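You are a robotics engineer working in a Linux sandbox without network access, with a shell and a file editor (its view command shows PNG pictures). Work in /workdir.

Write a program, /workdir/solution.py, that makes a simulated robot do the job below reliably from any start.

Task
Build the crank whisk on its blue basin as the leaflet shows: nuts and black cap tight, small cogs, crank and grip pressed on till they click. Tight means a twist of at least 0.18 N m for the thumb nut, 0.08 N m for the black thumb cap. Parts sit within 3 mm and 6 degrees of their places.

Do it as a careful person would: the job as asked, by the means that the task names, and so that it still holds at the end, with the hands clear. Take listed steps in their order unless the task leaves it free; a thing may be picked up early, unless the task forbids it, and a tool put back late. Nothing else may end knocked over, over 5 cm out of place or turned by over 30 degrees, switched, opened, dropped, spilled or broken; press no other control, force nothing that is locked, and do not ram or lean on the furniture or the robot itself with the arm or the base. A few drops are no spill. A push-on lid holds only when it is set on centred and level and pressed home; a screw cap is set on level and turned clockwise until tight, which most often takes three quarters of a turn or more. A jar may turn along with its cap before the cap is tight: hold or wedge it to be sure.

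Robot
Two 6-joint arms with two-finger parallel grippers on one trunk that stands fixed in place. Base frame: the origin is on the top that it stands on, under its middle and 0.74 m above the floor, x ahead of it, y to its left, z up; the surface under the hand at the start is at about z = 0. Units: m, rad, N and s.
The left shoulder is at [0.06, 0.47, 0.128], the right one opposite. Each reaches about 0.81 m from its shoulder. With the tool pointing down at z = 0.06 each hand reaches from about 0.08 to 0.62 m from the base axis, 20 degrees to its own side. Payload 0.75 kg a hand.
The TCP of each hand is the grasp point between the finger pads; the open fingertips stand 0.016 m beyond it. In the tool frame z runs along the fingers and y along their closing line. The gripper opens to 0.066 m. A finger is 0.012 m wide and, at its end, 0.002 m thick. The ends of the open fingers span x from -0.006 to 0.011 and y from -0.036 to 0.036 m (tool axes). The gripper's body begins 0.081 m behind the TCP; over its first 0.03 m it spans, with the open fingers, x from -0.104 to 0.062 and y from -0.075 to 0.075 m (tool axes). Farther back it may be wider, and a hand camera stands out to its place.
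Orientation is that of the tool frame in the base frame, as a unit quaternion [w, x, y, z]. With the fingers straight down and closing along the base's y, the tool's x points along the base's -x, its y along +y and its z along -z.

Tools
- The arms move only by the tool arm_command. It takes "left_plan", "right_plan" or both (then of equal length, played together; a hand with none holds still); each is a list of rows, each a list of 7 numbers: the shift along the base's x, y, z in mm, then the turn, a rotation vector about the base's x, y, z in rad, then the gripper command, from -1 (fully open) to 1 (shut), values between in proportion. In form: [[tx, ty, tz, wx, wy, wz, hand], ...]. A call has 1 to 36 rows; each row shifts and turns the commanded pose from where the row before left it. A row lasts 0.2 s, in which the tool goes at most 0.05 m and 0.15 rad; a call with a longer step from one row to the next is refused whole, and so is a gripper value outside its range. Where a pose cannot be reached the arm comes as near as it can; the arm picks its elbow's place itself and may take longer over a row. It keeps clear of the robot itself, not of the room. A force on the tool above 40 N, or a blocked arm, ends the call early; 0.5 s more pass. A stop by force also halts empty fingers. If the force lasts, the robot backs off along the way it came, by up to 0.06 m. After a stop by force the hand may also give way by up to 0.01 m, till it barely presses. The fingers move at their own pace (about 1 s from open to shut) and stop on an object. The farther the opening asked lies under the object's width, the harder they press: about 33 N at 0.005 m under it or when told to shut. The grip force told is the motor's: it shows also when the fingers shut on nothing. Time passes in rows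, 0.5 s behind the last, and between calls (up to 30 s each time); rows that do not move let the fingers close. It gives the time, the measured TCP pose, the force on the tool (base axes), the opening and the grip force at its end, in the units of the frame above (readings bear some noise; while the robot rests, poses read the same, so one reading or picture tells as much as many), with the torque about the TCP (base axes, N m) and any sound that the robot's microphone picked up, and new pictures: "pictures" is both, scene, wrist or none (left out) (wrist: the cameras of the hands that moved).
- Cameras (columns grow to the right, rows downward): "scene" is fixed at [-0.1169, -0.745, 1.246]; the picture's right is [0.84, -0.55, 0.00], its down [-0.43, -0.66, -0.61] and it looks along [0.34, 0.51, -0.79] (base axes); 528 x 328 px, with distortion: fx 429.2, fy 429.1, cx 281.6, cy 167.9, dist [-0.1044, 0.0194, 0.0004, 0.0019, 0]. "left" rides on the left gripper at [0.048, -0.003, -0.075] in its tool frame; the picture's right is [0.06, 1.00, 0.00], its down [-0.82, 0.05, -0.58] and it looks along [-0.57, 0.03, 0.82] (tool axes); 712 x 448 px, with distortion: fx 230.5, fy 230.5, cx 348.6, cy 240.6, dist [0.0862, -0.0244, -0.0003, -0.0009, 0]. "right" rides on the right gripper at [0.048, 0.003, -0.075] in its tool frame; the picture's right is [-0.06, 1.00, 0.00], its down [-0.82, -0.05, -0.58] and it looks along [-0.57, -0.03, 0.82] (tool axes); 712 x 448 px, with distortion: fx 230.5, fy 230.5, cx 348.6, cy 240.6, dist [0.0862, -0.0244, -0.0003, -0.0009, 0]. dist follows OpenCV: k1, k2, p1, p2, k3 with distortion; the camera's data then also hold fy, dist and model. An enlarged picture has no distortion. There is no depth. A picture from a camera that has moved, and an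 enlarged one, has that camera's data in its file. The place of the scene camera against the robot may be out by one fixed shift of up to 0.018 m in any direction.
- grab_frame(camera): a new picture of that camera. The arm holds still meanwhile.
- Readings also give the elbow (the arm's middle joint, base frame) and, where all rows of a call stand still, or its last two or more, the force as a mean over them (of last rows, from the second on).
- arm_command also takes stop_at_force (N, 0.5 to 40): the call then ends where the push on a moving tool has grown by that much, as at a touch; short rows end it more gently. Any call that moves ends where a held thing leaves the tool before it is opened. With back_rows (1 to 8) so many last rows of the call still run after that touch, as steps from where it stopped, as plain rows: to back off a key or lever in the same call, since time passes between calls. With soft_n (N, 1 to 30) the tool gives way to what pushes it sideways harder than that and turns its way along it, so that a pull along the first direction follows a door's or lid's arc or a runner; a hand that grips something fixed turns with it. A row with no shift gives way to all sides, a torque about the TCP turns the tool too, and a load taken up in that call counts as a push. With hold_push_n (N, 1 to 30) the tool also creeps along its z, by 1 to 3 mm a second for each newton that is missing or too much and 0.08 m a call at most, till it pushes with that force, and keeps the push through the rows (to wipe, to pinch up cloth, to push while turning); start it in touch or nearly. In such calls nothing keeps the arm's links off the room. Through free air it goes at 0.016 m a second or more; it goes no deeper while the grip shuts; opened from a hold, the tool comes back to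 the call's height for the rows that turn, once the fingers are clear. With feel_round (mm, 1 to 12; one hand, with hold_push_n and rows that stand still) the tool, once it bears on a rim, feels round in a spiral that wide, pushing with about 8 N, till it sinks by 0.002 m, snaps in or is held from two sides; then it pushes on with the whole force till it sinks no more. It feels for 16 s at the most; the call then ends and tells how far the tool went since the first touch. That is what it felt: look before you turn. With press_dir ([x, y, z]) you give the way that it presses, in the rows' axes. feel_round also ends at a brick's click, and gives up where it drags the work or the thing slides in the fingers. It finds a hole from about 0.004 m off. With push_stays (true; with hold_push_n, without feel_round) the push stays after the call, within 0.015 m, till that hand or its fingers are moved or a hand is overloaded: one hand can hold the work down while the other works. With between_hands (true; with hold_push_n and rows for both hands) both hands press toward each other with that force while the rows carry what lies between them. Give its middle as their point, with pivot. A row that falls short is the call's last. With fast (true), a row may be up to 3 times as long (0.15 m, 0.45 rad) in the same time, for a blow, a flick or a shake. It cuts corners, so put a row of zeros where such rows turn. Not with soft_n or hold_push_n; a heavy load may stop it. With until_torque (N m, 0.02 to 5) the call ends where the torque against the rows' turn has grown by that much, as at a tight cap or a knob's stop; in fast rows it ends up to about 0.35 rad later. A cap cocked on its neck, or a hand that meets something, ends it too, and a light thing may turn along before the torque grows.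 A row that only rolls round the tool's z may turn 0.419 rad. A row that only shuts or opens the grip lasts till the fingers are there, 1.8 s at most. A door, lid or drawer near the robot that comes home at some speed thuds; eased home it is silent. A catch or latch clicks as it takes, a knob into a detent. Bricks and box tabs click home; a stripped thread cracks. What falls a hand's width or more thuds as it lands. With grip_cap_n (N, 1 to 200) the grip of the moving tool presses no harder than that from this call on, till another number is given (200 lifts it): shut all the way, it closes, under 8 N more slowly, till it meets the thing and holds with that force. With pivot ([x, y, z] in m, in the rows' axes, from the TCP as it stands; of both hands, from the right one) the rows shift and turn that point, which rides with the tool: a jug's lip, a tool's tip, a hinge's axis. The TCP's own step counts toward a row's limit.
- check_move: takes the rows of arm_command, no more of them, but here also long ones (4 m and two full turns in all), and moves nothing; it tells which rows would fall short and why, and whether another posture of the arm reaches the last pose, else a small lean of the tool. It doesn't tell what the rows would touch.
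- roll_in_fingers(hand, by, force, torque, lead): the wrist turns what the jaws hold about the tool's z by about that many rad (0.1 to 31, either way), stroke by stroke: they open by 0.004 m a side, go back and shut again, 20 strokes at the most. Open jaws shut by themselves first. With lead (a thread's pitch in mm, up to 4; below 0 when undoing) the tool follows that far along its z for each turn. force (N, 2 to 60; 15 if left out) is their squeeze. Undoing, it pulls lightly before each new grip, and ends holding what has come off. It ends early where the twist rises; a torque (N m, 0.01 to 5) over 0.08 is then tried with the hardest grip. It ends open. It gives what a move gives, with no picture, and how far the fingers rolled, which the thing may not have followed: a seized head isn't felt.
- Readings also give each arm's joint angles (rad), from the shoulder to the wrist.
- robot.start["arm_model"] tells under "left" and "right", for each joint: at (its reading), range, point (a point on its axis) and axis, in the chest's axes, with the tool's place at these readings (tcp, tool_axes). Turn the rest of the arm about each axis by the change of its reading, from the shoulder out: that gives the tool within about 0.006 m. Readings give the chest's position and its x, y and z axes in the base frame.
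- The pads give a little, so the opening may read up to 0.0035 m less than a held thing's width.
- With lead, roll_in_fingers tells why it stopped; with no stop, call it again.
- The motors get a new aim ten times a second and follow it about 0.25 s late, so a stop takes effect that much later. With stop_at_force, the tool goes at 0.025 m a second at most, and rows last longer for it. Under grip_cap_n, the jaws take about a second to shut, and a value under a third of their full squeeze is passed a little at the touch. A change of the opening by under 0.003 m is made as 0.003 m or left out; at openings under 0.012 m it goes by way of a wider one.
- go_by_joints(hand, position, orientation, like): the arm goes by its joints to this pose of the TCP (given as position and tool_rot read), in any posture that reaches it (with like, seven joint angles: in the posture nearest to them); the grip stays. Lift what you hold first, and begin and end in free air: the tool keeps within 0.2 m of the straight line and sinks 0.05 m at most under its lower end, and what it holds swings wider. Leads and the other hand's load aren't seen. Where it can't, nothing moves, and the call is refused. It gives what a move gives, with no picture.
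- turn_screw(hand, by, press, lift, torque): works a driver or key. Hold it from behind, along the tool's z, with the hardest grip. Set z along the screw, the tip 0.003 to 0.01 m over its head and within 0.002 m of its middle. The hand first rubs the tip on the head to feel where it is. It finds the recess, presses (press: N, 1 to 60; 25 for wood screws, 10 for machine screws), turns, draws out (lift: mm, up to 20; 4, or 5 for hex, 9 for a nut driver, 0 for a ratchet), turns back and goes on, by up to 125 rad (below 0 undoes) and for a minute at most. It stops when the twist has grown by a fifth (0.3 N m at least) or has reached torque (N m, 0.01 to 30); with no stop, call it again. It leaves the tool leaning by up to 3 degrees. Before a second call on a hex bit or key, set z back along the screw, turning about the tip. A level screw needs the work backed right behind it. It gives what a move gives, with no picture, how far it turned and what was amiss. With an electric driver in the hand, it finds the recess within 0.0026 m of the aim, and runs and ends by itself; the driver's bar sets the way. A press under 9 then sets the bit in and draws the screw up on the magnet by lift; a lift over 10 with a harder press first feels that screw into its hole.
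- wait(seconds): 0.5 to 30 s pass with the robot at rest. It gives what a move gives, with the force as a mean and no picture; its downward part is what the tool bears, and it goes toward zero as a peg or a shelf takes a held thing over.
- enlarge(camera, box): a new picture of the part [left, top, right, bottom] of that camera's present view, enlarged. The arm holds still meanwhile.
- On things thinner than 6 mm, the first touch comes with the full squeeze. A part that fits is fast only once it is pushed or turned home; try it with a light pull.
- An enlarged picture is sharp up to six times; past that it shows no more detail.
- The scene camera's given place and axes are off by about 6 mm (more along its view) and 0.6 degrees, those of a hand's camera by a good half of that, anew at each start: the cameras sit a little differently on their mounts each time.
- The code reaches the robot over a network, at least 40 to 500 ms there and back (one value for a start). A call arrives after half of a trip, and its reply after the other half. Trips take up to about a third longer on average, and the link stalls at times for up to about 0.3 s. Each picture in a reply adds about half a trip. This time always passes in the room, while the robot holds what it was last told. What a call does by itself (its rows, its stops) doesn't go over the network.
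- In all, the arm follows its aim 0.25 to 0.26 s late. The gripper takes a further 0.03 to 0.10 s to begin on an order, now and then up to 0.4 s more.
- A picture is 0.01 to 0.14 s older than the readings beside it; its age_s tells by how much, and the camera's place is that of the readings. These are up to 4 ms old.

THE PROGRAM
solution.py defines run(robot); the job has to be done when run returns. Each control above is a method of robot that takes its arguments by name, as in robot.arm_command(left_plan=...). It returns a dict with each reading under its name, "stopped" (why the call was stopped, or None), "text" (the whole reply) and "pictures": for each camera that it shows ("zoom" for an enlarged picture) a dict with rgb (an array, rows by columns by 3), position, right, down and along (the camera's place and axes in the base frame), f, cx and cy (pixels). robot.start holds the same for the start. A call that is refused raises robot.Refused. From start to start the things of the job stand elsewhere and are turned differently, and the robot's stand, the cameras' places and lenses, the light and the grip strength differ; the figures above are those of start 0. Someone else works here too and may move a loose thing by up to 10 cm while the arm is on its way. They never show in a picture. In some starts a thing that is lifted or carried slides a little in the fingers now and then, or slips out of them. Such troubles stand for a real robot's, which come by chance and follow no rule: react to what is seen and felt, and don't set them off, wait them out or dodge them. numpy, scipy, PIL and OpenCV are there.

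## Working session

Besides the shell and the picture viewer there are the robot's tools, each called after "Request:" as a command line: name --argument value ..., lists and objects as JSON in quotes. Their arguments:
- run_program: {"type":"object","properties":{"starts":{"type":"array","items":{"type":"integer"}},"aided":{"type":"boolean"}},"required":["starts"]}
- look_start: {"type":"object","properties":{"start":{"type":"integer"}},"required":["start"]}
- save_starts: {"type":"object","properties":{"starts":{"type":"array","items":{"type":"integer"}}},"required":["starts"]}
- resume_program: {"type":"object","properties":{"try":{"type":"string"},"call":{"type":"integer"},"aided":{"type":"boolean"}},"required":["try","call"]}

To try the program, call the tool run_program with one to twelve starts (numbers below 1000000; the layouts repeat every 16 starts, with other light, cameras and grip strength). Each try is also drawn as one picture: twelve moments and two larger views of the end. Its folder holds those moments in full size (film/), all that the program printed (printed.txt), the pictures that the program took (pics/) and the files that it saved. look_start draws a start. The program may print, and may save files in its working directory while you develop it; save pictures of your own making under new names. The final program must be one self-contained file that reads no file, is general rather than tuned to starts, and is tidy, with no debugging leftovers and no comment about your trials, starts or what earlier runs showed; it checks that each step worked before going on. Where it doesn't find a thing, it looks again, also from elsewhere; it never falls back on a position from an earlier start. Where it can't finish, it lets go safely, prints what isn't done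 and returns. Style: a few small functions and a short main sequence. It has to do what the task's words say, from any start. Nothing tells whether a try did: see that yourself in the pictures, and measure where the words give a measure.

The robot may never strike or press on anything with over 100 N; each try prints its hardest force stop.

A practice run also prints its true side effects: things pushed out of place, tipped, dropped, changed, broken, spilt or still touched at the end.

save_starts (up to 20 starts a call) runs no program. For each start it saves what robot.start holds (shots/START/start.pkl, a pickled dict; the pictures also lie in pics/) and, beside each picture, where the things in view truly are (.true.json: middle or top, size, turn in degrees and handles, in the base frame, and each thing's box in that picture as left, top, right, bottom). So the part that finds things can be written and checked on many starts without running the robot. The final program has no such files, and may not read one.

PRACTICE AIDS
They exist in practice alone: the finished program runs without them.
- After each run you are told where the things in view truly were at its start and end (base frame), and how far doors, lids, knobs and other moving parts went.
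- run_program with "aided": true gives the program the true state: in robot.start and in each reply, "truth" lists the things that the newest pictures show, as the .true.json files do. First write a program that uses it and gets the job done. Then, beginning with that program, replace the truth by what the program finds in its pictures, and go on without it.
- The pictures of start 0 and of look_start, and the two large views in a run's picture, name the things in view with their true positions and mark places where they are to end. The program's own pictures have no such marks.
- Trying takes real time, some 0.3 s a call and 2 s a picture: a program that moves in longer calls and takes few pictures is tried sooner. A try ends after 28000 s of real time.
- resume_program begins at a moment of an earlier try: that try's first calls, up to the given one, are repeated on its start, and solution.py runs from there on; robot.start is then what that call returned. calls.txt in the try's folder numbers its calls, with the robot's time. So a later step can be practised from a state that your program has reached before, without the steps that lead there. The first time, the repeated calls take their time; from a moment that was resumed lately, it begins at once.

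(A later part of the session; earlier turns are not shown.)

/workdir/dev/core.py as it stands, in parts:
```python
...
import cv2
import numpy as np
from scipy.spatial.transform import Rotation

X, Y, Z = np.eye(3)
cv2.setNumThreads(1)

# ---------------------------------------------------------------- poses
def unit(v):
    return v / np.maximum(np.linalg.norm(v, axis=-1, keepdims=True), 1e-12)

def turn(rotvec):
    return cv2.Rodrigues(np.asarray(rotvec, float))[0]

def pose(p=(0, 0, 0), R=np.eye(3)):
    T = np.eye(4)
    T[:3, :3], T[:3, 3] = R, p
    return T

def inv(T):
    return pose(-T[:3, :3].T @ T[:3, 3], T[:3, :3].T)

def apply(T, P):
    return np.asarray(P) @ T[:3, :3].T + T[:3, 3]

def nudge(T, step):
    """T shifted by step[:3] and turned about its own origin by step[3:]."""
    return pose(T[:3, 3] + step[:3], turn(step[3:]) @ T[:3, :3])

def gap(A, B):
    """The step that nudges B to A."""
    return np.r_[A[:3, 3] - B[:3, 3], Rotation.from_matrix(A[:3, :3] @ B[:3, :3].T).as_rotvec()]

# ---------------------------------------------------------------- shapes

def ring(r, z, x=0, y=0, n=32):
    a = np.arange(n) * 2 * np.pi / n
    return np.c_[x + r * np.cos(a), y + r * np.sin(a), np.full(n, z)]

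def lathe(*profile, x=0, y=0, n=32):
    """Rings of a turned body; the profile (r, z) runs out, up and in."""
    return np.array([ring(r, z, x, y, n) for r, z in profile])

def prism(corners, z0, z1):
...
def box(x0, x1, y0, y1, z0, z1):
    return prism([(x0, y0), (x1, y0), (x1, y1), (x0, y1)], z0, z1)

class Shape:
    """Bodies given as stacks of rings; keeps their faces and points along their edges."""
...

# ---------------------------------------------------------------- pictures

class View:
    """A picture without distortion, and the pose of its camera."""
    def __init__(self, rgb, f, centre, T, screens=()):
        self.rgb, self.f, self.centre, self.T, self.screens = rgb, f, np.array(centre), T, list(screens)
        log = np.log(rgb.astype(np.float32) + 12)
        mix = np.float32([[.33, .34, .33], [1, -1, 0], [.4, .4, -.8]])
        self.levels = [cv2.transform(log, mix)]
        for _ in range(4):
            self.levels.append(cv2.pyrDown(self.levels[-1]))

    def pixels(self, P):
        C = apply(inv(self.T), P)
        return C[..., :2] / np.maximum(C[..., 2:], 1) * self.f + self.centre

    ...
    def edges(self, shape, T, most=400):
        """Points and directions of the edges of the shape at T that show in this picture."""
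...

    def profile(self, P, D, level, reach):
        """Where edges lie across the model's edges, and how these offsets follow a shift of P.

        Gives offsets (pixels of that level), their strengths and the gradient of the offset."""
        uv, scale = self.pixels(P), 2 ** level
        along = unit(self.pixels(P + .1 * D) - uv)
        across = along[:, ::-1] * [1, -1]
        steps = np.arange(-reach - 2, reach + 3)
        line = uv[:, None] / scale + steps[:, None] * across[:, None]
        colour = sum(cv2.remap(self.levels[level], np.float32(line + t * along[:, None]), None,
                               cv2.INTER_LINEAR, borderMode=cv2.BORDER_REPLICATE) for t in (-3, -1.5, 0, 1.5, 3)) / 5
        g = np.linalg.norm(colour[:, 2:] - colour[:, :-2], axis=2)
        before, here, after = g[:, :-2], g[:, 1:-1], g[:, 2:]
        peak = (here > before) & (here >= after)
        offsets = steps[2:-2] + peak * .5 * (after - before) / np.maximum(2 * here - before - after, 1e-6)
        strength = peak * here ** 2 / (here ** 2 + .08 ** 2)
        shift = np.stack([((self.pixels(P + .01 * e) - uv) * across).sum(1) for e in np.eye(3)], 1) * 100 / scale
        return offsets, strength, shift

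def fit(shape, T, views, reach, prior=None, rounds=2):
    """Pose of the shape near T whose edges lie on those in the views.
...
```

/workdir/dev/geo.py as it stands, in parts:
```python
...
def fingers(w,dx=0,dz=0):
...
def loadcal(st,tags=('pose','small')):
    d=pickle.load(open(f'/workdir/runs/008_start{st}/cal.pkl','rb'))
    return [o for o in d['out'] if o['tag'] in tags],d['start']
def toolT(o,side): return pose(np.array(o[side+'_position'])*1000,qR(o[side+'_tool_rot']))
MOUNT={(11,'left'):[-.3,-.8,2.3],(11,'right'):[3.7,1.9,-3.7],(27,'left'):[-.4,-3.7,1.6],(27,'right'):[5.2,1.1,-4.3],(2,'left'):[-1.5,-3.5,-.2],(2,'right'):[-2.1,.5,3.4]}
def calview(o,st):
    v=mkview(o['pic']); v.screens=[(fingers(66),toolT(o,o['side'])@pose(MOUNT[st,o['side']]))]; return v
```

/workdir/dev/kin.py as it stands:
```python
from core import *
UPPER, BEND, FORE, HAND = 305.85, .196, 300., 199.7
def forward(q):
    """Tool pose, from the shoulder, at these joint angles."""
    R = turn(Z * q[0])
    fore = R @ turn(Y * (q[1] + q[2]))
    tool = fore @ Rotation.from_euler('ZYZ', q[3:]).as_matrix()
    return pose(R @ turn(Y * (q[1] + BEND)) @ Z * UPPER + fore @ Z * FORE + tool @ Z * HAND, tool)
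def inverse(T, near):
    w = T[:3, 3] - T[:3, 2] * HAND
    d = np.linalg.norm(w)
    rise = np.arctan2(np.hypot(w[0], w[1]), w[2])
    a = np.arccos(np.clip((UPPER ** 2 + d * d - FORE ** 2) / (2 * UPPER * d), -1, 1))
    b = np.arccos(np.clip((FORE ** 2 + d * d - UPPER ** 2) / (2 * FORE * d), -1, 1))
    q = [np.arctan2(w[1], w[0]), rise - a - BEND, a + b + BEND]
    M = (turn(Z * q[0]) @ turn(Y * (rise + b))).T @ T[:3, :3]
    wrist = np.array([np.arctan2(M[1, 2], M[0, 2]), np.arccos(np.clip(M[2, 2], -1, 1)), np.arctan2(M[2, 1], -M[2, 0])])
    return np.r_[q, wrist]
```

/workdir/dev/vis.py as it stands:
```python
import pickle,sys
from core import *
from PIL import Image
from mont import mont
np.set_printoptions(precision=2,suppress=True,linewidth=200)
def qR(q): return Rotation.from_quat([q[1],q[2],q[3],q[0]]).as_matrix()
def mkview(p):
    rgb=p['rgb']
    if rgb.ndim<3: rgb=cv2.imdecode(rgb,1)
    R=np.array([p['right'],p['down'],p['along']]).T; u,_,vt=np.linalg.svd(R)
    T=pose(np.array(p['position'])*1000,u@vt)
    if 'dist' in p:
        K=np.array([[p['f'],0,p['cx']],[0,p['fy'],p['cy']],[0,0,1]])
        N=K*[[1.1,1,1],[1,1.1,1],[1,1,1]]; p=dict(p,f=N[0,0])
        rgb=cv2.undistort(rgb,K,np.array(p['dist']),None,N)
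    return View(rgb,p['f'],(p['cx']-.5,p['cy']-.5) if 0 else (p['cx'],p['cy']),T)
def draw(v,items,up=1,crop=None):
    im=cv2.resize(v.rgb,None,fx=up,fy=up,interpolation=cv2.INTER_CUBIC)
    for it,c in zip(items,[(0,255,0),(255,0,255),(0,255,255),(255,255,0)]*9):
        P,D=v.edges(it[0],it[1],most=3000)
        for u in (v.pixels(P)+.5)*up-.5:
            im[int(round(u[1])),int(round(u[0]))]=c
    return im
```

```bash
cd /workdir/dev; python - <<'E'
s=open('core.py').read()
a=s.index('def turn(');b=s.index('# ---------------------------------------------------------------- shapes')
s=s[:a]+'''def turn(rotvec):
    v = np.array(rotvec, float)
    return Rotation.from_rotvec(v.reshape(-1, 3)).as_matrix().reshape(v.shape + (3,))

def about(axis, angle):
    return turn(np.multiply.outer(angle, axis))

def pose(p=(0, 0, 0), R=np.eye(3)):
    T = np.zeros(np.broadcast_shapes(np.shape(p)[:-1], R.shape[:-2]) + (4, 4))
    T[..., :3, :3], T[..., :3, 3], T[..., 3, 3] = R, p, 1
    return T

def apply(T, P):
    return np.asarray(P) @ np.swapaxes(T[..., :3, :3], -1, -2) + (T[:, None, :3, 3] if T.ndim > 2 else T[:3, 3])

def nudge(T, step):
    """T shifted by step[:3] and turned about its own origin by step[3:]."""
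    return pose(T[..., :3, 3] + step[..., :3], turn(step[..., 3:]) @ T[..., :3, :3])

def raised(T, by):
    return pose(np.multiply.outer(by, Z)) @ T

def gap(A, B):
    """The step that nudges B to A."""
    R = A[..., :3, :3] @ np.swapaxes(B[..., :3, :3], -1, -2)
    twist = Rotation.from_matrix(R.reshape(-1, 3, 3)).as_rotvec().reshape(R.shape[:-1])
    return np.concatenate([A[..., :3, 3] - B[..., :3, 3], twist], -1)

def between(A, B, n):
    return nudge(A, np.linspace(0, gap(B, A), n))

'''+s[b:]
s=s.replace('import numpy as np\n','import numpy as np\nfrom numpy.linalg import inv, norm\n').replace('np.linalg.norm','norm')
open('core.py','w').write(s)
E
cat > arm.py <<'E'
from core import *  # DEV

# ---------------------------------------------------------------- the arms

UPPER, BEND, FORE, HAND = 305.85, .196, 300., 199.7
LIMITS = np.array([[-2.6, -1.7, .4, -2.3, .3, -2.9], [2.6, 1.15, 2.9, 2.3, 2.12, 2.9]])
PLAY = np.array([3.5, 17, 7, 4, 4, 5]) / 1000      # how far a moving joint trails its command
DOWN = np.diag([-1., 1, -1])
OPEN = 66
FINGER_TIP = [(-26.2, -16.5, 17.1, 4.1, 20.45), (16.1, -1.2, 8.8, -.15, 1.37), (16.1, 3.8, 3.8, .6, .6)]
FINGER_HULL = [(-70, -33, 31, 6, 52), (-52, -27, 30, 5, 50), (-42, -23, 27, 4, 45), (-30, -19, 20, 3.4, 24),
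               (16.8, -1.7, 9.4, -.7, 2), (16.8, 3.8, 3.8, .6, .6)]

def forward(q):
    """Tool pose, from the shoulder, at these joint angles."""
    q = np.moveaxis(q, -1, 0)
    upper, fore = about(Z, q[0]) @ about(Y, np.array([q[1] + BEND, q[1] + q[2]]))
    tool = fore @ about(Z, q[3]) @ about(Y, q[4]) @ about(Z, q[5])
    return pose(upper @ Z * UPPER + fore @ Z * FORE + tool @ Z * HAND, tool)

def inverse(T):
    """Joint angles for this tool pose; out of reach, those of the stretched arm."""
    x, y, z = np.moveaxis(T[..., :3, 3] - T[..., :3, 2] * HAND, -1, 0)
    d, waist, rise = norm([x, y, z], axis=0), np.arctan2(y, x), np.arctan2(np.hypot(x, y), z)
    a, b = (np.arccos(np.clip((u * u + d * d - v * v) / (2 * u * d), -1, 1)) for u, v in ((UPPER, FORE), (FORE, UPPER)))
    M = about(Y, -rise - b) @ about(Z, -waist) @ T[..., :3, :3]
    return np.stack([waist, rise - a - BEND, a + b + BEND, np.arctan2(M[..., 1, 2], M[..., 0, 2]),
                     np.arccos(np.clip(M[..., 2, 2], -1, 1)), np.arctan2(M[..., 2, 1], -M[..., 2, 0])], -1)

def jaws(width, sections):
    """Rings of the two fingers, from sections (z, x0, x1, y0, y1) of one that is shut."""
    one = np.array([[(x0, y0, z), (x1, y0, z), (x1, y1, z), (x0, y1, z)] for z, x0, x1, y0, y1 in sections])
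    one = one + Y * width / 2
    return one, (one * [1, -1, 1])[:, ::-1]

def camera_pose(picture):
    axes = np.array([picture['right'], picture['down'], picture['along']]).T
    return pose(1000 * np.array(picture['position']), Rotation.from_matrix(axes).as_matrix())

class Arm:
    """One arm with its hand camera. Poses are those in the room: the readings, corrected by what it has seen."""
    DOUBT = np.r_[[10] * 3, [.015] * 3, .01, .01, [.04] * 3, [4] * 3, [.007] * 3]

    def __init__(self, robot, side):
        self.robot, self.side = robot, side
        self.shoulder = pose(1000 * (np.array(robot.start['arm_model'][side]['point'][1]) + robot.start['chest position']))
        self.pads = pose(Y * (-1.1 if side == 'left' else 1.1))       # the middle of the jaws in the tool frame
        self.lens = robot.start['pictures'][side]
        self.errors, self.sightings = np.zeros(17), []                # of the base, five joints and the camera's mount
        self.grip, self.play = -1, np.zeros(6)
        self.read(robot.start)
        self.mount, self.command = inv(self.shoulder @ forward(self.q)) @ camera_pose(self.lens), self.q

    def read(self, reply):
        w, x, y, z = reply[self.side + '_tool_rot']
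        T = pose(1000 * np.array(reply[self.side + '_position']), Rotation.from_quat([x, y, z, w]).as_matrix())
        self.reply, self.q, self.width = reply, inverse(inv(self.shoulder) @ T), 1000 * reply[self.side + '_width']
        return reply

    def flange(self, q, errors):
        return nudge(self.shoulder, errors[:6]) @ forward(q + np.r_[0, errors[6:11]])

    def tool(self, q=None):
        return self.flange(self.q if q is None else q, self.errors) @ self.pads

    def camera(self, q, errors):
        return self.flange(q, errors) @ nudge(self.mount, errors[11:])

    def joints(self, T):
        return inverse(inv(nudge(self.shoulder, self.errors[:6])) @ T @ inv(self.pads)) - np.r_[0, self.errors[6:11]]

    def slack(self, T):
        """How far (rad) the joints stay from their limits at T."""
        q = self.joints(T)
        return np.minimum(q - LIMITS[0], LIMITS[1] - q).min(-1)

    def send(self, rows, **options):
        plan = [[*map(float, row), float(self.grip)] for row in rows]
        return self.read(self.robot.arm_command(**{self.side + '_plan': plan}, **options))

    def follow(self, path, speed=1., **options):
        """Go through these joint angles, each joint led by its play. Tells whether it went unhindered."""
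        aims, start = [self.command], self.command - self.q - PLAY * self.play
        for before, q in zip([self.q, *path], path):
            self.play = np.where(abs(q - before) > .0006, np.sign(q - before), self.play)
            aims.append(q + start + PLAY * self.play)
        aims = np.array(aims)
        steps = gap(forward(aims[1:]), forward(aims[:-1]))
        rows = np.r_[0, np.cumsum(np.maximum(norm(steps[:, :3], axis=1) / 44, norm(steps[:, 3:], axis=1) / .135) + 1e-6)]
        marks = np.linspace(0, rows[-1], int(rows[-1] / speed) + 2)
        T = forward(np.stack([np.interp(marks, rows, joint) for joint in aims.T], 1))
        steps, self.command = gap(T[1:], T[:-1]), aims[-1]
        for first in range(0, len(steps), 36):
            if self.send(steps[first:first + 36], **options)['stopped']:
                self.command = self.q + PLAY * self.play
                return False
        return True

    def slide(self, T, speed=.5, **options):
        """Go straight to T."""
        n = int(norm(gap(T, self.tool()) * [1, 1, 1, 200, 200, 200]) / 25) + 2
        return self.follow(self.joints(between(self.tool(), T, n)[1:]), speed, **options)

    def set_jaws(self, width):
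        self.grip = 1 - 2 * min(width, OPEN) / OPEN
        self.send(np.zeros((1, 6)))

    def look(self, P, screens=()):
        """An enlarged picture that holds the points P."""
        C = apply(inv(self.camera(self.q, self.errors)), P)
        ray = C[:, :2] / np.maximum(C[:, 2:], 1)
        r2 = np.minimum((ray ** 2).sum(1, keepdims=True), 2)
        k1, k2 = self.lens['dist'][:2]
        uv = ray * (1 + k1 * r2 + k2 * r2 ** 2) * self.lens['f'] + [self.lens['cx'], self.lens['cy']]
        full = np.array(self.lens['rgb'].shape[1::-1])
        low, high = np.clip([uv.min(0), uv.max(0)], 0, full)
        size = full * np.clip(((high - low) / full).max(), 1 / 6, 1)
        corner = np.clip((low + high - size) / 2, 0, full - size)
        picture = self.robot.enlarge(camera=self.side, box=np.r_[corner, corner + size].astype(int).tolist())['pictures']['zoom']
        self.q = inverse(inv(self.shoulder) @ camera_pose(picture) @ inv(self.mount))
        view = View(picture['rgb'], picture['f'], (picture['cx'], picture['cy']), self.camera(self.q, self.errors),
                    [(Shape(*jaws(self.width, FINGER_HULL), spacing=20), self.tool()), *screens])
        view.q = self.q
        return view

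    def calibrate(self, view, seen, known, H):
        """Learn from a view in which a thing seems to be at `seen` and is at `known` (None: it is the fingers)."""
        noise = np.diag(np.r_[[.3] * 3, [.002] * 3] ** 2)
        weight = np.linalg.cholesky(inv(inv(H + np.diag([1e-4] * 3 + [1] * 3)) + noise)).T
        self.sightings.append((view.q, view.T, seen, self.pads if known is None else known, weight, known is None))
        q, eyes, seen, known, weight, in_hand = map(np.array, zip(*self.sightings))

        def misfit(errors):
            things = np.where(in_hand[:, None, None], self.flange(q, errors) @ known, known)
            off = gap(eyes @ inv(self.camera(q, errors)) @ things, seen)
            return np.r_[(weight @ off[..., None]).ravel(), errors / self.DOUBT]

        for _ in range(3):
            r = misfit(self.errors)
            J = np.stack([misfit(self.errors + e * 1e-3) - r for e in np.diag(self.DOUBT)], 1) * 1e3
            trust = np.r_[np.repeat(1 / (1 + (r[:-17].reshape(-1, 6) ** 2).mean(1) / 25), 6), np.ones(17)]
            self.errors = self.errors - self.DOUBT * np.linalg.solve(J.T @ (J * trust[:, None]), J.T @ (r * trust))
        self.last_misfit = np.sqrt((r[:-17].reshape(-1, 6) ** 2).mean(1))  # DEV
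E
cat > /tmp/a.py <<'E'
import sys; sys.path.insert(0,'/workdir/dev')
from arm import *
from geo import *
import time,scipy
print(scipy.__version__,np.__version__,cv2.__version__)
q=np.array([.3,.2,1.2,.3,1.4,.5]);t=time.time()
for i in range(100): T=forward(q)
print(time.time()-t,inverse(T), inverse(forward(np.array([q,q]))))
print(pickle.load(open('basin.pkl','rb')))
d=pickle.load(open('/workdir/runs/008_start11/cal.pkl','rb'));print(len(d['out']),d['out'][0].keys(),[(o['side'][0],o['tag']) for o in d['out']]); print(d['start'].keys())
print(open('/workdir/runs/008_start11/solution.py').read())
E
python /tmp/a.py
```

```text
1.16.1 2.3.5 4.12.0
0.006037712097167969 [0.3 0.2 1.2 0.3 1.4 0.5] [[0.3 0.2 1.2 0.3 1.4 0.5]
 [0.3 0.2 1.2 0.3 1.4 0.5]]
{'H': np.float64(96.16821028816136), 'rf': np.float64(65.63976384890144), 'zf': np.float64(6.586150488161849), 'rb': np.float64(71.21007195511805), 'rm': np.float64(74.35550027196444), 'R': 78, 'Ri': np.float64(73.48805925344178), 'rfl': np.float64(67.83335881062739), 'zfl': np.float64(2.844514892499234), 'ex': 113, 'ey': np.float64(19.990131352664516), 'ez0': np.float64(85.75952567571245), 'ez1': np.float64(94.65722864835806), 'sr': np.float64(-0.00321313079527602), 'sz': 120, 'sx': np.float64(99.20632765180106), 'pr': np.float64(4.026773674072622), 'pz': np.float64(13.201517452580303), 'px': np.float64(34.636878399885155), 'bx': np.float64(460.26942703228644), 'by': np.float64(165.11849835192928)}
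160 dict_keys(['side', 'tag', 'pic', 'cmd', 'stopped', 't', 'left_position', 'left_tool_rot', 'left_force', 'left_mean force', 'left_wrist_torque', 'left_width', 'left_grasp_force', 'left_joint angles', 'left_elbow', 'right_position', 'right_tool_rot', 'right_force', 'right_mean force', 'right_wrist_torque', 'right_width', 'right_grasp_force', 'right_joint angles', 'right_elbow', "left joints allow a turn about the tool's z of", 'chest position', 'chest axes']) [('l', 'finger'), ('l', 'fingerz'), ('l', 'finger'), ('l', 'fingerz'), ('l', 'finger'), ('l', 'fingerz'), ('l', 'finger'), ('l', 'fingerz'), ('l', 'finger'), ('l', 'fingerz'), ('l', 'pose'), ('l', 'pose'), ('l', 'pose'), ('l', 'pose'), ('l', 'pose'), ('l', 'pose'), ('l', 'pose'), ('l', 'pose'), ('l', 'small'), ('l', 'small'), ('l', 'small'), ('l', 'small'), ('l', 'small'), ('l', 'small'), ('l', 'pose'), ('l', 'pose'), ('l', 'pose'), ('l', 'pose'), ('l', 'pose'), ('l', 'pose'), ('l', 'pose'), ('l', 'pose'), ('l', 'small'), ('l', 'small'), ('l', 'small'), ('l', 'small'), ('l', 'small'), ('l', 'small'), ('l', 'pose'), ('l', 'pose'), ('l', 'pose'), ('l', 'pose'), ('l', 'pose'), ('l', 'pose'), ('l', 'pose'), ('l', 'pose'), ('l', 'small'), ('l', 'small'), ('l', 'small'), ('l', 'small'), ('l', 'small'), ('l', 'small'), ('l', 'pose'), ('l', 'pose'), ('l', 'pose'), ('l', 'pose'), ('l', 'pose'), ('l', 'pose'), ('l', 'pose'), ('l', 'pose'), ('l', 'small'), ('l', 'small'), ('l', 'small'), ('l', 'small'), ('l', 'small'), ('l', 'small'), ('l', 'pose'), ('l', 'pose'), ('l', 'pose'), ('l', 'pose'), ('l', 'pose'), ('l', 'pose'), ('l', 'pose'), ('l', 'pose'), ('l', 'small'), ('l', 'small'), ('l', 'small'), ('l', 'small'), ('l', 'small'), ('l', 'small'), ('r', 'finger'), ('r', 'fingerz'), ('r', 'finger'), ('r', 'fingerz'), ('r', 'finger'),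 ('r', 'fingerz'), ('r', 'finger'), ('r', 'fingerz'), ('r', 'finger'), ('r', 'fingerz'), ('r', 'pose'), ('r', 'pose'), ('r', 'pose'), ('r', 'pose'), ('r', 'pose'), ('r', 'pose'), ('r', 'pose'), ('r', 'pose'), ('r', 'small'), ('r', 'small'), ('r', 'small'), ('r', 'small'), ('r', 'small'), ('r', 'small'), ('r', 'pose'), ('r', 'pose'), ('r', 'pose'), ('r', 'pose'), ('r', 'pose'), ('r', 'pose'), ('r', 'pose'), ('r', 'pose'), ('r', 'small'), ('r', 'small'), ('r', 'small'), ('r', 'small'), ('r', 'small'), ('r', 'small'), ('r', 'pose'), ('r', 'pose'), ('r', 'pose'), ('r', 'pose'), ('r', 'pose'), ('r', 'pose'), ('r', 'pose'), ('r', 'pose'), ('r', 'small'), ('r', 'small'), ('r', 'small'), ('r', 'small'), ('r', 'small'), ('r', 'small'), ('r', 'pose'), ('r', 'pose'), ('r', 'pose'), ('r', 'pose'), ('r', 'pose'), ('r', 'pose'), ('r', 'pose'), ('r', 'pose'), ('r', 'small'), ('r', 'small'), ('r', 'small'), ('r', 'small'), ('r', 'small'), ('r', 'small'), ('r', 'pose'), ('r', 'pose'), ('r', 'pose'), ('r', 'pose'), ('r', 'pose'), ('r', 'pose'), ('r', 'pose'), ('r', 'pose'), ('r', 'small'), ('r', 'small'), ('r', 'small'), ('r', 'small'), ('r', 'small'), ('r', 'small')]
dict_keys(['stopped', 'text', 't', 'left_position', 'left_tool_rot', 'left_force', 'left_wrist_torque', 'left_width', 'left_grasp_force', 'left_joint angles', 'left_elbow', 'right_position', 'right_tool_rot', 'right_force', 'right_wrist_torque', 'right_width', 'right_grasp_force', 'right_joint angles', 'right_elbow', 'chest position', 'chest axes', 'truth', 'arm_model'])
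import sys; sys.path.insert(0,'/workdir/dev')
from lib import *
def run(robot):
    rng=np.random.default_rng(1)
    A={s:Arm(robot,s) for s in ('left','right')}
    T=robot.start['truth']; B=np.array([t['centre'] for t in T if 'basin' in t['name']][0])
    out=[]
    def rec(a,r,tag):
        pic=r['pictures'][a.side]; pic=dict(pic); pic['rgb']=cv2.imencode('.png',pic['rgb'])[1]
        out.append(dict(side=a.side,tag=tag,pic=pic,cmd=(a.p,a.R),**{k:v for k,v in r.items() if k not in('pictures','text','truth')}))
    A['right'].move([.3,-.4,.25]);A['left'].move([.3,.4,.25])
    for side,sg in (('left',1),('right',-1)):
        a=A[side]
        for g in (-1,-.5,0,.5,1):
            r=a.move(g=g,n=6,pictures='wrist'); rec(a,r,'finger')
            z=robot.enlarge(camera=side,box=[230,130,470,281])['pictures']['zoom']; rec(a,dict(r,pictures={side:z}),'fingerz')
        a.g=-1
        n=0
        while n<40:
            p=np.array([rng.uniform(.15,.43),sg*rng.uniform(-.02,.42),rng.uniform(.18,.33)])
            R=rv(rng.normal(size=3)*.2)@tool(a.head(p),rng.uniform(-.1,.8),rng.uniform(-1.5,1.5))
            if not ik_ok(side,p,R): continue
            c=R.T@(B-p)-[.048,0,-.075]; c/=np.linalg.norm(c)
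            if c[2]<.65 or c[0]<-.6 or c[0]>.25 or abs(c[1])>.6: continue
            if np.linalg.norm(p-a.p)>.2: continue
            r=a.move(p,R,pictures='wrist'); rec(a,r,'pose'); n+=1
            if n%8==0:
                for d in ([.008,0,0],[-.008,0,0],[0,.008,0],[0,-.008,0]):
                    r=a.move(a.p+d,pictures='wrist'); rec(a,r,'small')
                for d in (.05,-.05):
                    r=a.move(R=a.R@rv([0,0,d]),pictures='wrist'); rec(a,r,'small')
        a.move([.3,sg*.4,.25],tool(0))
    z=robot.enlarge(camera='right',box=[0,0,712,448]); print(z['text'],{k:v for k,v in z['pictures']['zoom'].items() if k in('f','cx','cy')})
    pickle.dump(dict(out=out,start={k:v for k,v in robot.start.items() if k!='pictures'}),open('cal.pkl','wb'))
```

```bash
cd /workdir/dev; python - <<'E'
s=open('core.py').read()
s=s.replace('''    def profile(self''','''    def match(self, P, D, level):
        """How well each set of edge points P with directions D lies along the picture's edges."""
        if not self.grain:
            gx, gy = (cv2.Sobel(self.levels[0], -1, *d, scale=.25) for d in ((1, 0), (0, 1)))
            xx, yy, xy = (gx * gx).sum(2), (gy * gy).sum(2), (gx * gy).sum(2)
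            self.grain = pyramid(np.dstack([yy - xx, -2 * xy]) / (xx + yy + .12 ** 2)[..., None])
        uv = self.pixels(P)
        u, v = np.moveaxis(unit(self.pixels(P + .1 * D) - uv), -1, 0)
        g = cv2.remap(self.grain[level], np.float32(uv / 2 ** level), None, cv2.INTER_LINEAR)
        return (g[..., 0] * (u * u - v * v) + g[..., 1] * 2 * u * v).mean(-1)

    def profile(self''')
s=s.replace('''        self.levels = [cv2.transform(log, mix)]
        for _ in range(4):
            self.levels.append(cv2.pyrDown(self.levels[-1]))
''','''        self.levels, self.grain = pyramid(cv2.transform(log, mix)), None
''')
s=s.replace('''class View:''','''def pyramid(image):
    levels = [image]
    for _ in range(4):
        levels.append(cv2.pyrDown(levels[-1]))
    return levels

class View:''')
open('core.py','w').write(s)
s=open('arm.py').read()
s=s.replace("        self.errors, self.sightings = np.zeros(17), []                # of the base, five joints and the camera's mount","        self.base, self.sightings = self.shoulder, []\n        self.errors = np.zeros(17)                                    # of the base, five joints and the camera's mount")
s=s.replace("nudge(self.shoulder, errors[:6])","nudge(self.base, errors[:6])").replace("nudge(self.shoulder, self.errors[:6])","nudge(self.base, self.errors[:6])")
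s=s.replace("np.r_[[10] * 3, [.015] * 3,","np.r_[50, 50, 10, .015, .015, .1,")
s=s.replace('''    def slack(self''','''    def heading(self, P):
        x, y = np.moveaxis(P - self.base[:3, 3] - self.errors[:3], -1, 0)[:2]
        return np.arctan2(y, x)

    def facing(self, P, distance, lean, swing=0., roll=0.):
        """Tool pose at which the camera sees P from that distance, clear of the fingers."""
        R = about(Z, self.heading(P) + swing) @ about(Y, -np.asarray(lean)) @ DOWN @ about(Z, roll + swing)
        return pose(P - R @ (self.mount[:3, 3] + distance * unit(Z - .1 * X)), R)

    def slack(self''')
open('arm.py','w').write(s)
E
cat > parts.py <<'E'
from arm import *  # DEV

# ---------------------------------------------------------------- the things
# The room's frame: its origin is on the table under the basin, x leads away from the robot, y along the basin's ears.

BOARD_TOP, RIM, STUD, PEG = 12, 108, 98, 33
BOARD = box(-165, 165, -460, 460, 0, BOARD_TOP)
BASIN = [lathe((65.6, 12), (65.6, 18), (71.2, 19), (74.4, 37), (78, RIM), (73.5, RIM), (70.5, 37), (67, 18), (0, 18), n=64)]
for side in (-1, 1):
    BASIN += [box(-20, 20, *sorted((74 * side, 113 * side)), 98, RIM),
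              lathe((3, RIM), (3, 129), (1.5, 132), (0, 132), y=STUD * side, n=16),
              lathe((3.6, 18), (3.6, 35), (2.3, 38), (0, 38), y=PEG * side, n=16)]
BENCH = Shape(BOARD, *BASIN, spacing=2.5)
E
cat > see.py <<'E'
from parts import *  # DEV

# ---------------------------------------------------------------- finding things

def grid(reach, step):
    axis = np.arange(-int(reach / step), int(reach / step) + 1) * step
    return np.stack(np.meshgrid(axis, axis, 0), -1).reshape(-1, 3)

def best_few(places, scores, n, apart):
    """Indices of the highest scores whose places lie apart."""
    chosen, scores = [], scores.copy()
    while len(chosen) < n and scores.max() > -np.inf:
        chosen.append(scores.argmax())
        scores[norm(places - places[chosen[-1]], axis=1) < apart] = -np.inf
    return chosen

def spot_bench(view, middle):
    """The best fit of basin and board in a view, anywhere round that middle."""
    rim, shifts = ring(76, RIM, n=48), middle + grid(250, 5)
    scores = view.match(rim + shifts[:, None], np.cross(Z, rim), 2)
    fits = []
    for k in best_few(shifts, scores, 4, 25):
        turned = pose(shifts[k], about(Z, np.radians(np.arange(-90, 90, 3))))
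        P, D = View.edges(view, Shape(BOARD, *BASIN[1::3], spacing=4), turned[30])
        moves = turned @ inv(turned[30])
        T = turned[view.match(apply(moves, P), D @ np.swapaxes(moves[:, :3, :3], 1, 2), 3).argmax()]
        T = fit(Shape(*BASIN, spacing=2.5), T, [view], 12, near(T, 30, .06))[0]
        fits.append(fit(BENCH, T, [view], 12))
    return max(fits, key=lambda f: f[1])

def near(T0, mm, rad):
    return lambda T: gap(T, T0) / np.repeat([mm, rad], 3)
E
cat > /tmp/a.py <<'E'
import sys; sys.path.insert(0,'/workdir/dev')
from see import *
from geo import *
import time
for st in (11,27,2):
    out,start=loadcal(st,('pose',))
    B=np.array([t['centre'] for t in start['truth'] if 'basin' in t['name']][0])*[1000,1000,0]
    r=[]
    for o in out[::4]:
        v=calview(o,st);t=time.time()
        T,sc,H=spot_bench(v,np.array([350.,0,0]))
        r.append(f"{sc:.2f}/{norm(T[:3,3]+T[:3,2]*100-B-Z*100):.0f}/{np.degrees(gap(T,pose(B))[5]):.0f}")
    print(st,*r,time.time()-t)
E
OMP_NUM_THREADS=1 python /tmp/a.py
```

```text
11 0.86/18/0 0.69/22/0 0.71/22/-1 0.71/23/0 0.72/26/0 0.70/24/-1 0.31/202/2 0.72/25/1 0.74/21/3 0.40/27/1 0.71/28/3 0.67/19/3 0.67/16/3 0.67/16/3 0.70/8/3 0.62/14/3 0.71/12/2 0.66/14/2 0.65/18/3 0.66/13/2 0.22888755798339844
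27 0.84/22/0 0.67/26/0 0.69/27/-1 0.68/26/0 0.70/30/-0 0.67/29/-1 0.25/123/6 0.70/28/1 0.70/17/2 0.76/15/2 0.72/27/3 0.68/19/3 0.67/16/2 0.67/13/3 0.69/9/2 0.62/12/3 0.69/11/2 0.65/12/2 0.64/17/3 0.64/12/2 0.21272516250610352
2 0.82/16/-2 0.68/10/-1 0.69/10/-1 0.72/12/-2 0.69/13/-1 0.73/13/-1 0.75/6/-2 0.69/14/-2 0.74/11/-1 0.76/11/-2 0.76/9/-0 0.70/7/-1 0.74/8/-1 0.73/10/-1 0.74/12/-0 0.77/10/-0 0.72/9/-1 0.73/14/-1 0.75/11/-1 0.74/7/-1 0.2097487449645996
```

```bash
cd /workdir/dev; cat >> see.py <<'E'

def sight(arm, shape, known, reach, around=None):
    """Look at a thing whose place is known (None: the fingers) and correct the arm by it."""
    T = arm.tool() if known is None else known
    view = arm.look(apply(T, shape.points) if around is None else around)
    if known is None:
        view.screens = []
    seen, score, H = fit(shape, T, [view], reach, near(T, reach, reach / 300))
    if score > .45:
        arm.calibrate(view, seen, known, H)
    log('sight', arm.side, round(score, 2), gap(seen, T) * [1, 1, 1, 57, 57, 57]); keep(view, [(shape, seen)], 'sight')  # DEV
    return score > .45

def get_bearings(arm):
    """Find the basin, and learn from views of it how the arm's readings are off."""
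    for middle in ([320, 0, 0], [320, 200, 0], [320, -200, 0], [200, 0, 0]):
        arm.follow(np.linspace(arm.q, arm.joints(arm.facing(middle + 80 * Z, 330, .55)), 8))
        view = arm.look(middle + grid(300, 150))
        seen, score, H = spot_bench(view, np.array(middle))
        log('bench', score, seen[:3, 3]); keep(view, [(BENCH, seen)], 'bench')  # DEV
        if score > .55:
            break
    else:
        raise Failed('the basin is not to be seen')
    level = pose(seen[:3, 3] * [1, 1, 0], about(Z, np.arctan2(seen[1, 0], seen[0, 0])))
    arm.base, view.T = inv(level) @ arm.base, inv(level) @ view.T
    arm.calibrate(view, inv(level) @ seen, np.eye(4), np.kron(np.eye(2), level[:3, :3].T) @ H @ np.kron(np.eye(2), level[:3, :3]))
    arm.set_jaws(30)
    arm.send(np.zeros((2, 6)))
    sight(arm, Shape(*jaws(arm.width, FINGER_TIP), spacing=.7), None, 5)
    arm.grip = -1
    own = np.sign(arm.base[1, 3])
    for x, y, *angles in ((0, 0, .5, 0, .9), (0, 0, .75, .4, -.2), (0, 0, .6, -.5, 0), (0, 0, .5, 0, -1.2),
                          (-60, 120, .1, 0, -.4), (-60, 120, .5, -.9, .8), (-100, 150, .15, 0, 1.3), (0, 0, .4, 0, 0)):
        T = arm.facing(np.array([x, y * own, 60]), 290, angles[0], *np.multiply(angles[1:], own))
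        log('slack', arm.slack(T), T[:3, 3])  # DEV
        arm.follow(np.linspace(arm.q, np.clip(arm.joints(T), *LIMITS), 8))
        sight(arm, BENCH, np.eye(4), 25 if len(arm.sightings) < 6 else 8)
    log('errors', arm.errors[:3], np.degrees(arm.errors[3:11]), arm.errors[11:14], np.degrees(arm.errors[14:]), arm.last_misfit)  # DEV
E
cat > dbg.py <<'E'
import numpy as np, cv2, pickle, os
np.set_printoptions(precision=2, suppress=True, linewidth=220)
STATE = dict(n=0, robot=None, quiet=False)
def log(*a):
    if STATE['quiet']: return
    with open('log.txt', 'a') as f: print(*[round(x, 3) if isinstance(x, (float, np.floating)) else x for x in a], file=f)
def overlay(v, items):
    im = v.rgb.copy()
    for it, c in zip(items, [(0, 255, 0), (255, 0, 255), (0, 255, 255), (255, 255, 0)] * 9):
        P, D = v.edges(it[0], it[1], most=1500)
        u = np.round(v.pixels(P)).astype(int)
        im[u[:, 1], u[:, 0]] = c
    return im
def keep(v, items, tag):
    if STATE['quiet']: return
    STATE['n'] += 1
    os.makedirs('k', exist_ok=True)
    cv2.imwrite(f"k/{STATE['n']:04d}_{tag}.jpg", overlay(v, items)[:, :, ::-1], [cv2.IMWRITE_JPEG_QUALITY, 90])
    log(f"   [k{STATE['n']}]")
def pack(v, **k):
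    return dict(png=cv2.imencode('.png', v.rgb)[1], f=v.f, centre=v.centre, T=v.T, q=getattr(v, 'q', None), tool=v.screens[0][1] if v.screens else None, **k)
E
python - <<'E'
s=open('core.py').read()
s=s.replace("cv2.setNumThreads(1)\n","from dbg import *  # DEV\ncv2.setNumThreads(1)\n\nclass Failed(Exception):\n    \"\"\"A step that did not work.\"\"\"\n")
open('core.py','w').write(s)
s=open('arm.py').read()
s=s.replace('''    def set_jaws(''','''    def park(self):
        self.follow(np.linspace(self.q, inverse(pose([210, 0, 190], about(Y, -.15) @ DOWN)), 8))

    def set_jaws(''')
open('arm.py','w').write(s)
E
cat > ../solution.py <<'E'
import sys; sys.path.insert(0,'/workdir/dev')
from see import *
B=Shape(*BASIN)
def true_tool(arm):
    v=arm.look(B.points); T,sc,H=fit(BENCH,np.eye(4),[v],4)
    return inv(T)@arm.tool()
def run(robot):
    L,R=Arm(robot,'left'),Arm(robot,'right')
    L.park();R.park()
    for a in (R,L):
        get_bearings(a); a.park()
    log('t',L.reply['t'])
    out=[]
    T=pose([-60,90,200],about(Z,0)@DOWN)
    L.follow(np.linspace(L.q,L.joints(T),8)); L.slide(T)
    P=T[:3,3]+Z*90
    R.follow(np.linspace(R.q,np.clip(R.joints(R.facing(P,400,1.2,0,0)),*LIMITS),8))
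    for roll in (0,1.57,-1.57,-2.8):
        L.follow(np.linspace(L.q,np.clip(L.joints(T@pose(R=about(Z,roll))),*LIMITS),8))
        v=R.look(P+np.array([[0,0,170],[0,0,-130],[120,0,0],[-120,0,0]])); out.append(pack(v,other=L.tool()))
    R.park()
    pickle.dump(out,open('hand.pkl','wb'))
    rng=np.random.default_rng(0); a=L
    for trial in range(6):
        T=pose([*rng.uniform(-30,30,2),175],about(Z,a.heading(np.zeros(3)))@about(Y,-.35)@DOWN)
        a.follow(np.linspace(a.q,a.joints(raised(T,40)),8))
        if trial%2==0:
            for i in range(4):
                a.slide(T,.3); t=true_tool(a); log('A',i,gap(t,T)*[1,1,1,57,57,57],(a.joints(T)-a.joints(t))*1000,gap(a.tool(),t)[:3]); a.q=a.joints(t)
        else:
            for i in range(4):
                q=a.joints(T); back=a.joints(raised(T,14))+np.array([.012,0,0,.012,0,.012])
                a.follow(np.r_[[back],np.linspace(back,q,4)[1:]],.15); t=true_tool(a); log('B',i,gap(t,T)*[1,1,1,57,57,57],(a.joints(T)-a.joints(t))*1000,gap(a.tool(),t)[:3]); a.q=a.joints(t)
        T0=t; dq=a.joints(t); c0=a.command
        for i in range(1,6):
            a.q=a.joints(raised(T0,-3*(i-1))); a.follow([a.joints(raised(T0,-3*i))],.3); t=true_tool(a); log('  down',i,gap(t,raised(T0,-3*i))*[1,1,1,57,57,57])
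    log('t',L.reply['t'])
E
```

```text
(no output)
```

Request:
run_program --starts '[11,6]'

```text
start 11: the program ran to its end; ended at 194 s after 173 calls; force stops 0; side effects: none; picture: runs/010_start11/film.png
truly, at the start (base frame, m): eared whisking basin middle [0.345, 0.0, 0.072], turned -90.0 degrees; whisk bridge middle [0.335, 0.3, 0.061], turned -90.0 degrees; wire beater middle [0.508, 0.133, 0.068], turned 120.0 degrees; wire beater middle [0.419, 0.278, 0.068], turned -122.0 degrees; splash guard middle [0.457, -0.225, 0.027], turned -90.0 degrees; splash guard middle [0.367, -0.225, 0.027], turned -90.0 degrees; drive cog middle [0.239, -0.16, 0.038], turned 132.0 degrees; cog housing middle [0.303, -0.39, 0.026], turned 68.0 degrees; small cog middle [0.239, -0.015, 0.022], turned -180.0 degrees; thumb nut middle [0.223, 0.077, 0.02], turned 79.0 degrees; small cog middle [0.191, -0.024, 0.022], turned 15.0 degrees; thumb nut middle [0.193, 0.188, 0.02], turned 57.0 degrees; crank arm middle [0.183, -0.24, 0.027], turned -97.0 degrees; black thumb cap middle [0.314, 0.158, 0.021], turned -67.0 degrees; crank grip middle [0.397, -0.415, 0.025], turned 21.0 degrees; whisk board middle [0.345, 0.0, 0.016], turned -90.0 degrees
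truly, at the end (base frame, m): eared whisking basin middle [0.345, 0.0, 0.072], turned -90.0 degrees; whisk bridge middle [0.335, 0.3, 0.061], turned -90.0 degrees; wire beater middle [0.508, 0.133, 0.068], turned 120.0 degrees; wire beater middle [0.419, 0.278, 0.068], turned -122.0 degrees; splash guard middle [0.457, -0.225, 0.027], turned -90.0 degrees; splash guard middle [0.367, -0.225, 0.027], turned -90.0 degrees; drive cog middle [0.239, -0.16, 0.038], turned 132.0 degrees; cog housing middle [0.303, -0.39, 0.026], turned 68.0 degrees; small cog middle [0.239, -0.015, 0.022], turned -180.0 degrees; thumb nut middle [0.223, 0.077, 0.02], turned 79.0 degrees; small cog middle [0.191, -0.024, 0.022], turned 15.0 degrees; thumb nut middle [0.193, 0.188, 0.02], turned 57.0 degrees; crank arm middle [0.183, -0.24, 0.027], turned -97.0 degrees; black thumb cap middle [0.314, 0.158, 0.021], turned -67.0 degrees; crank grip middle [0.397, -0.415, 0.025], turned 21.0 degrees; whisk board middle [0.345, 0.0, 0.016], turned -90.0 degrees

start 6: the program ran to its end; ended at 169 s after 173 calls; force stops 0; side effects: none; picture: runs/010_start6/film.png
truly, at the start (base frame, m): eared whisking basin middle [0.345, 0.0, 0.072], turned -90.0 degrees; whisk bridge middle [0.335, 0.3, 0.061], turned -90.0 degrees; wire beater middle [0.502, 0.123, 0.068], turned 37.0 degrees; wire beater middle [0.417, 0.39, 0.068], turned 62.0 degrees; splash guard middle [0.457, -0.225, 0.027], turned -90.0 degrees; splash guard middle [0.346, -0.253, 0.027], turned -95.0 degrees; drive cog middle [0.403, -0.484, 0.031], turned -39.0 degrees; cog housing middle [0.359, -0.394, 0.026], turned 12.0 degrees; small cog middle [0.232, 0.015, 0.022], turned 140.0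 degrees; thumb nut middle [0.192, 0.082, 0.02], turned -151.0 degrees; small cog middle [0.491, -0.378, 0.022], turned -169.0 degrees; thumb nut middle [0.425, 0.21, 0.02], turned -42.0 degrees; crank arm middle [0.2, -0.218, 0.027], turned 135.0 degrees; black thumb cap middle [0.209, 0.429, 0.021], turned -58.0 degrees; crank grip middle [0.293, -0.279, 0.024], turned -20.0 degrees; whisk board middle [0.345, 0.0, 0.016], turned -90.0 degrees
truly, at the end (base frame, m): eared whisking basin middle [0.345, 0.0, 0.072], turned -90.0 degrees; whisk bridge middle [0.335, 0.3, 0.061], turned -90.0 degrees; wire beater middle [0.502, 0.123, 0.068], turned 37.0 degrees; wire beater middle [0.417, 0.39, 0.068], turned 62.0 degrees; splash guard middle [0.457, -0.225, 0.027], turned -90.0 degrees; splash guard middle [0.346, -0.253, 0.027], turned -95.0 degrees; drive cog middle [0.403, -0.484, 0.031], turned -39.0 degrees; cog housing middle [0.359, -0.394, 0.026], turned 12.0 degrees; small cog middle [0.232, 0.015, 0.022], turned 140.0 degrees; thumb nut middle [0.192, 0.082, 0.02], turned -151.0 degrees; small cog middle [0.491, -0.378, 0.022], turned -169.0 degrees; crank arm middle [0.2, -0.218, 0.027], turned 135.0 degrees; black thumb cap middle [0.209, 0.429, 0.021], turned -58.0 degrees; crank grip middle [0.293, -0.279, 0.024], turned -20.0 degrees; whisk board middle [0.345, 0.0, 0.016], turned -90.0 degrees; whisk leaflet middle [0.625, -0.27, 0.133], turned -90.0 degrees
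```

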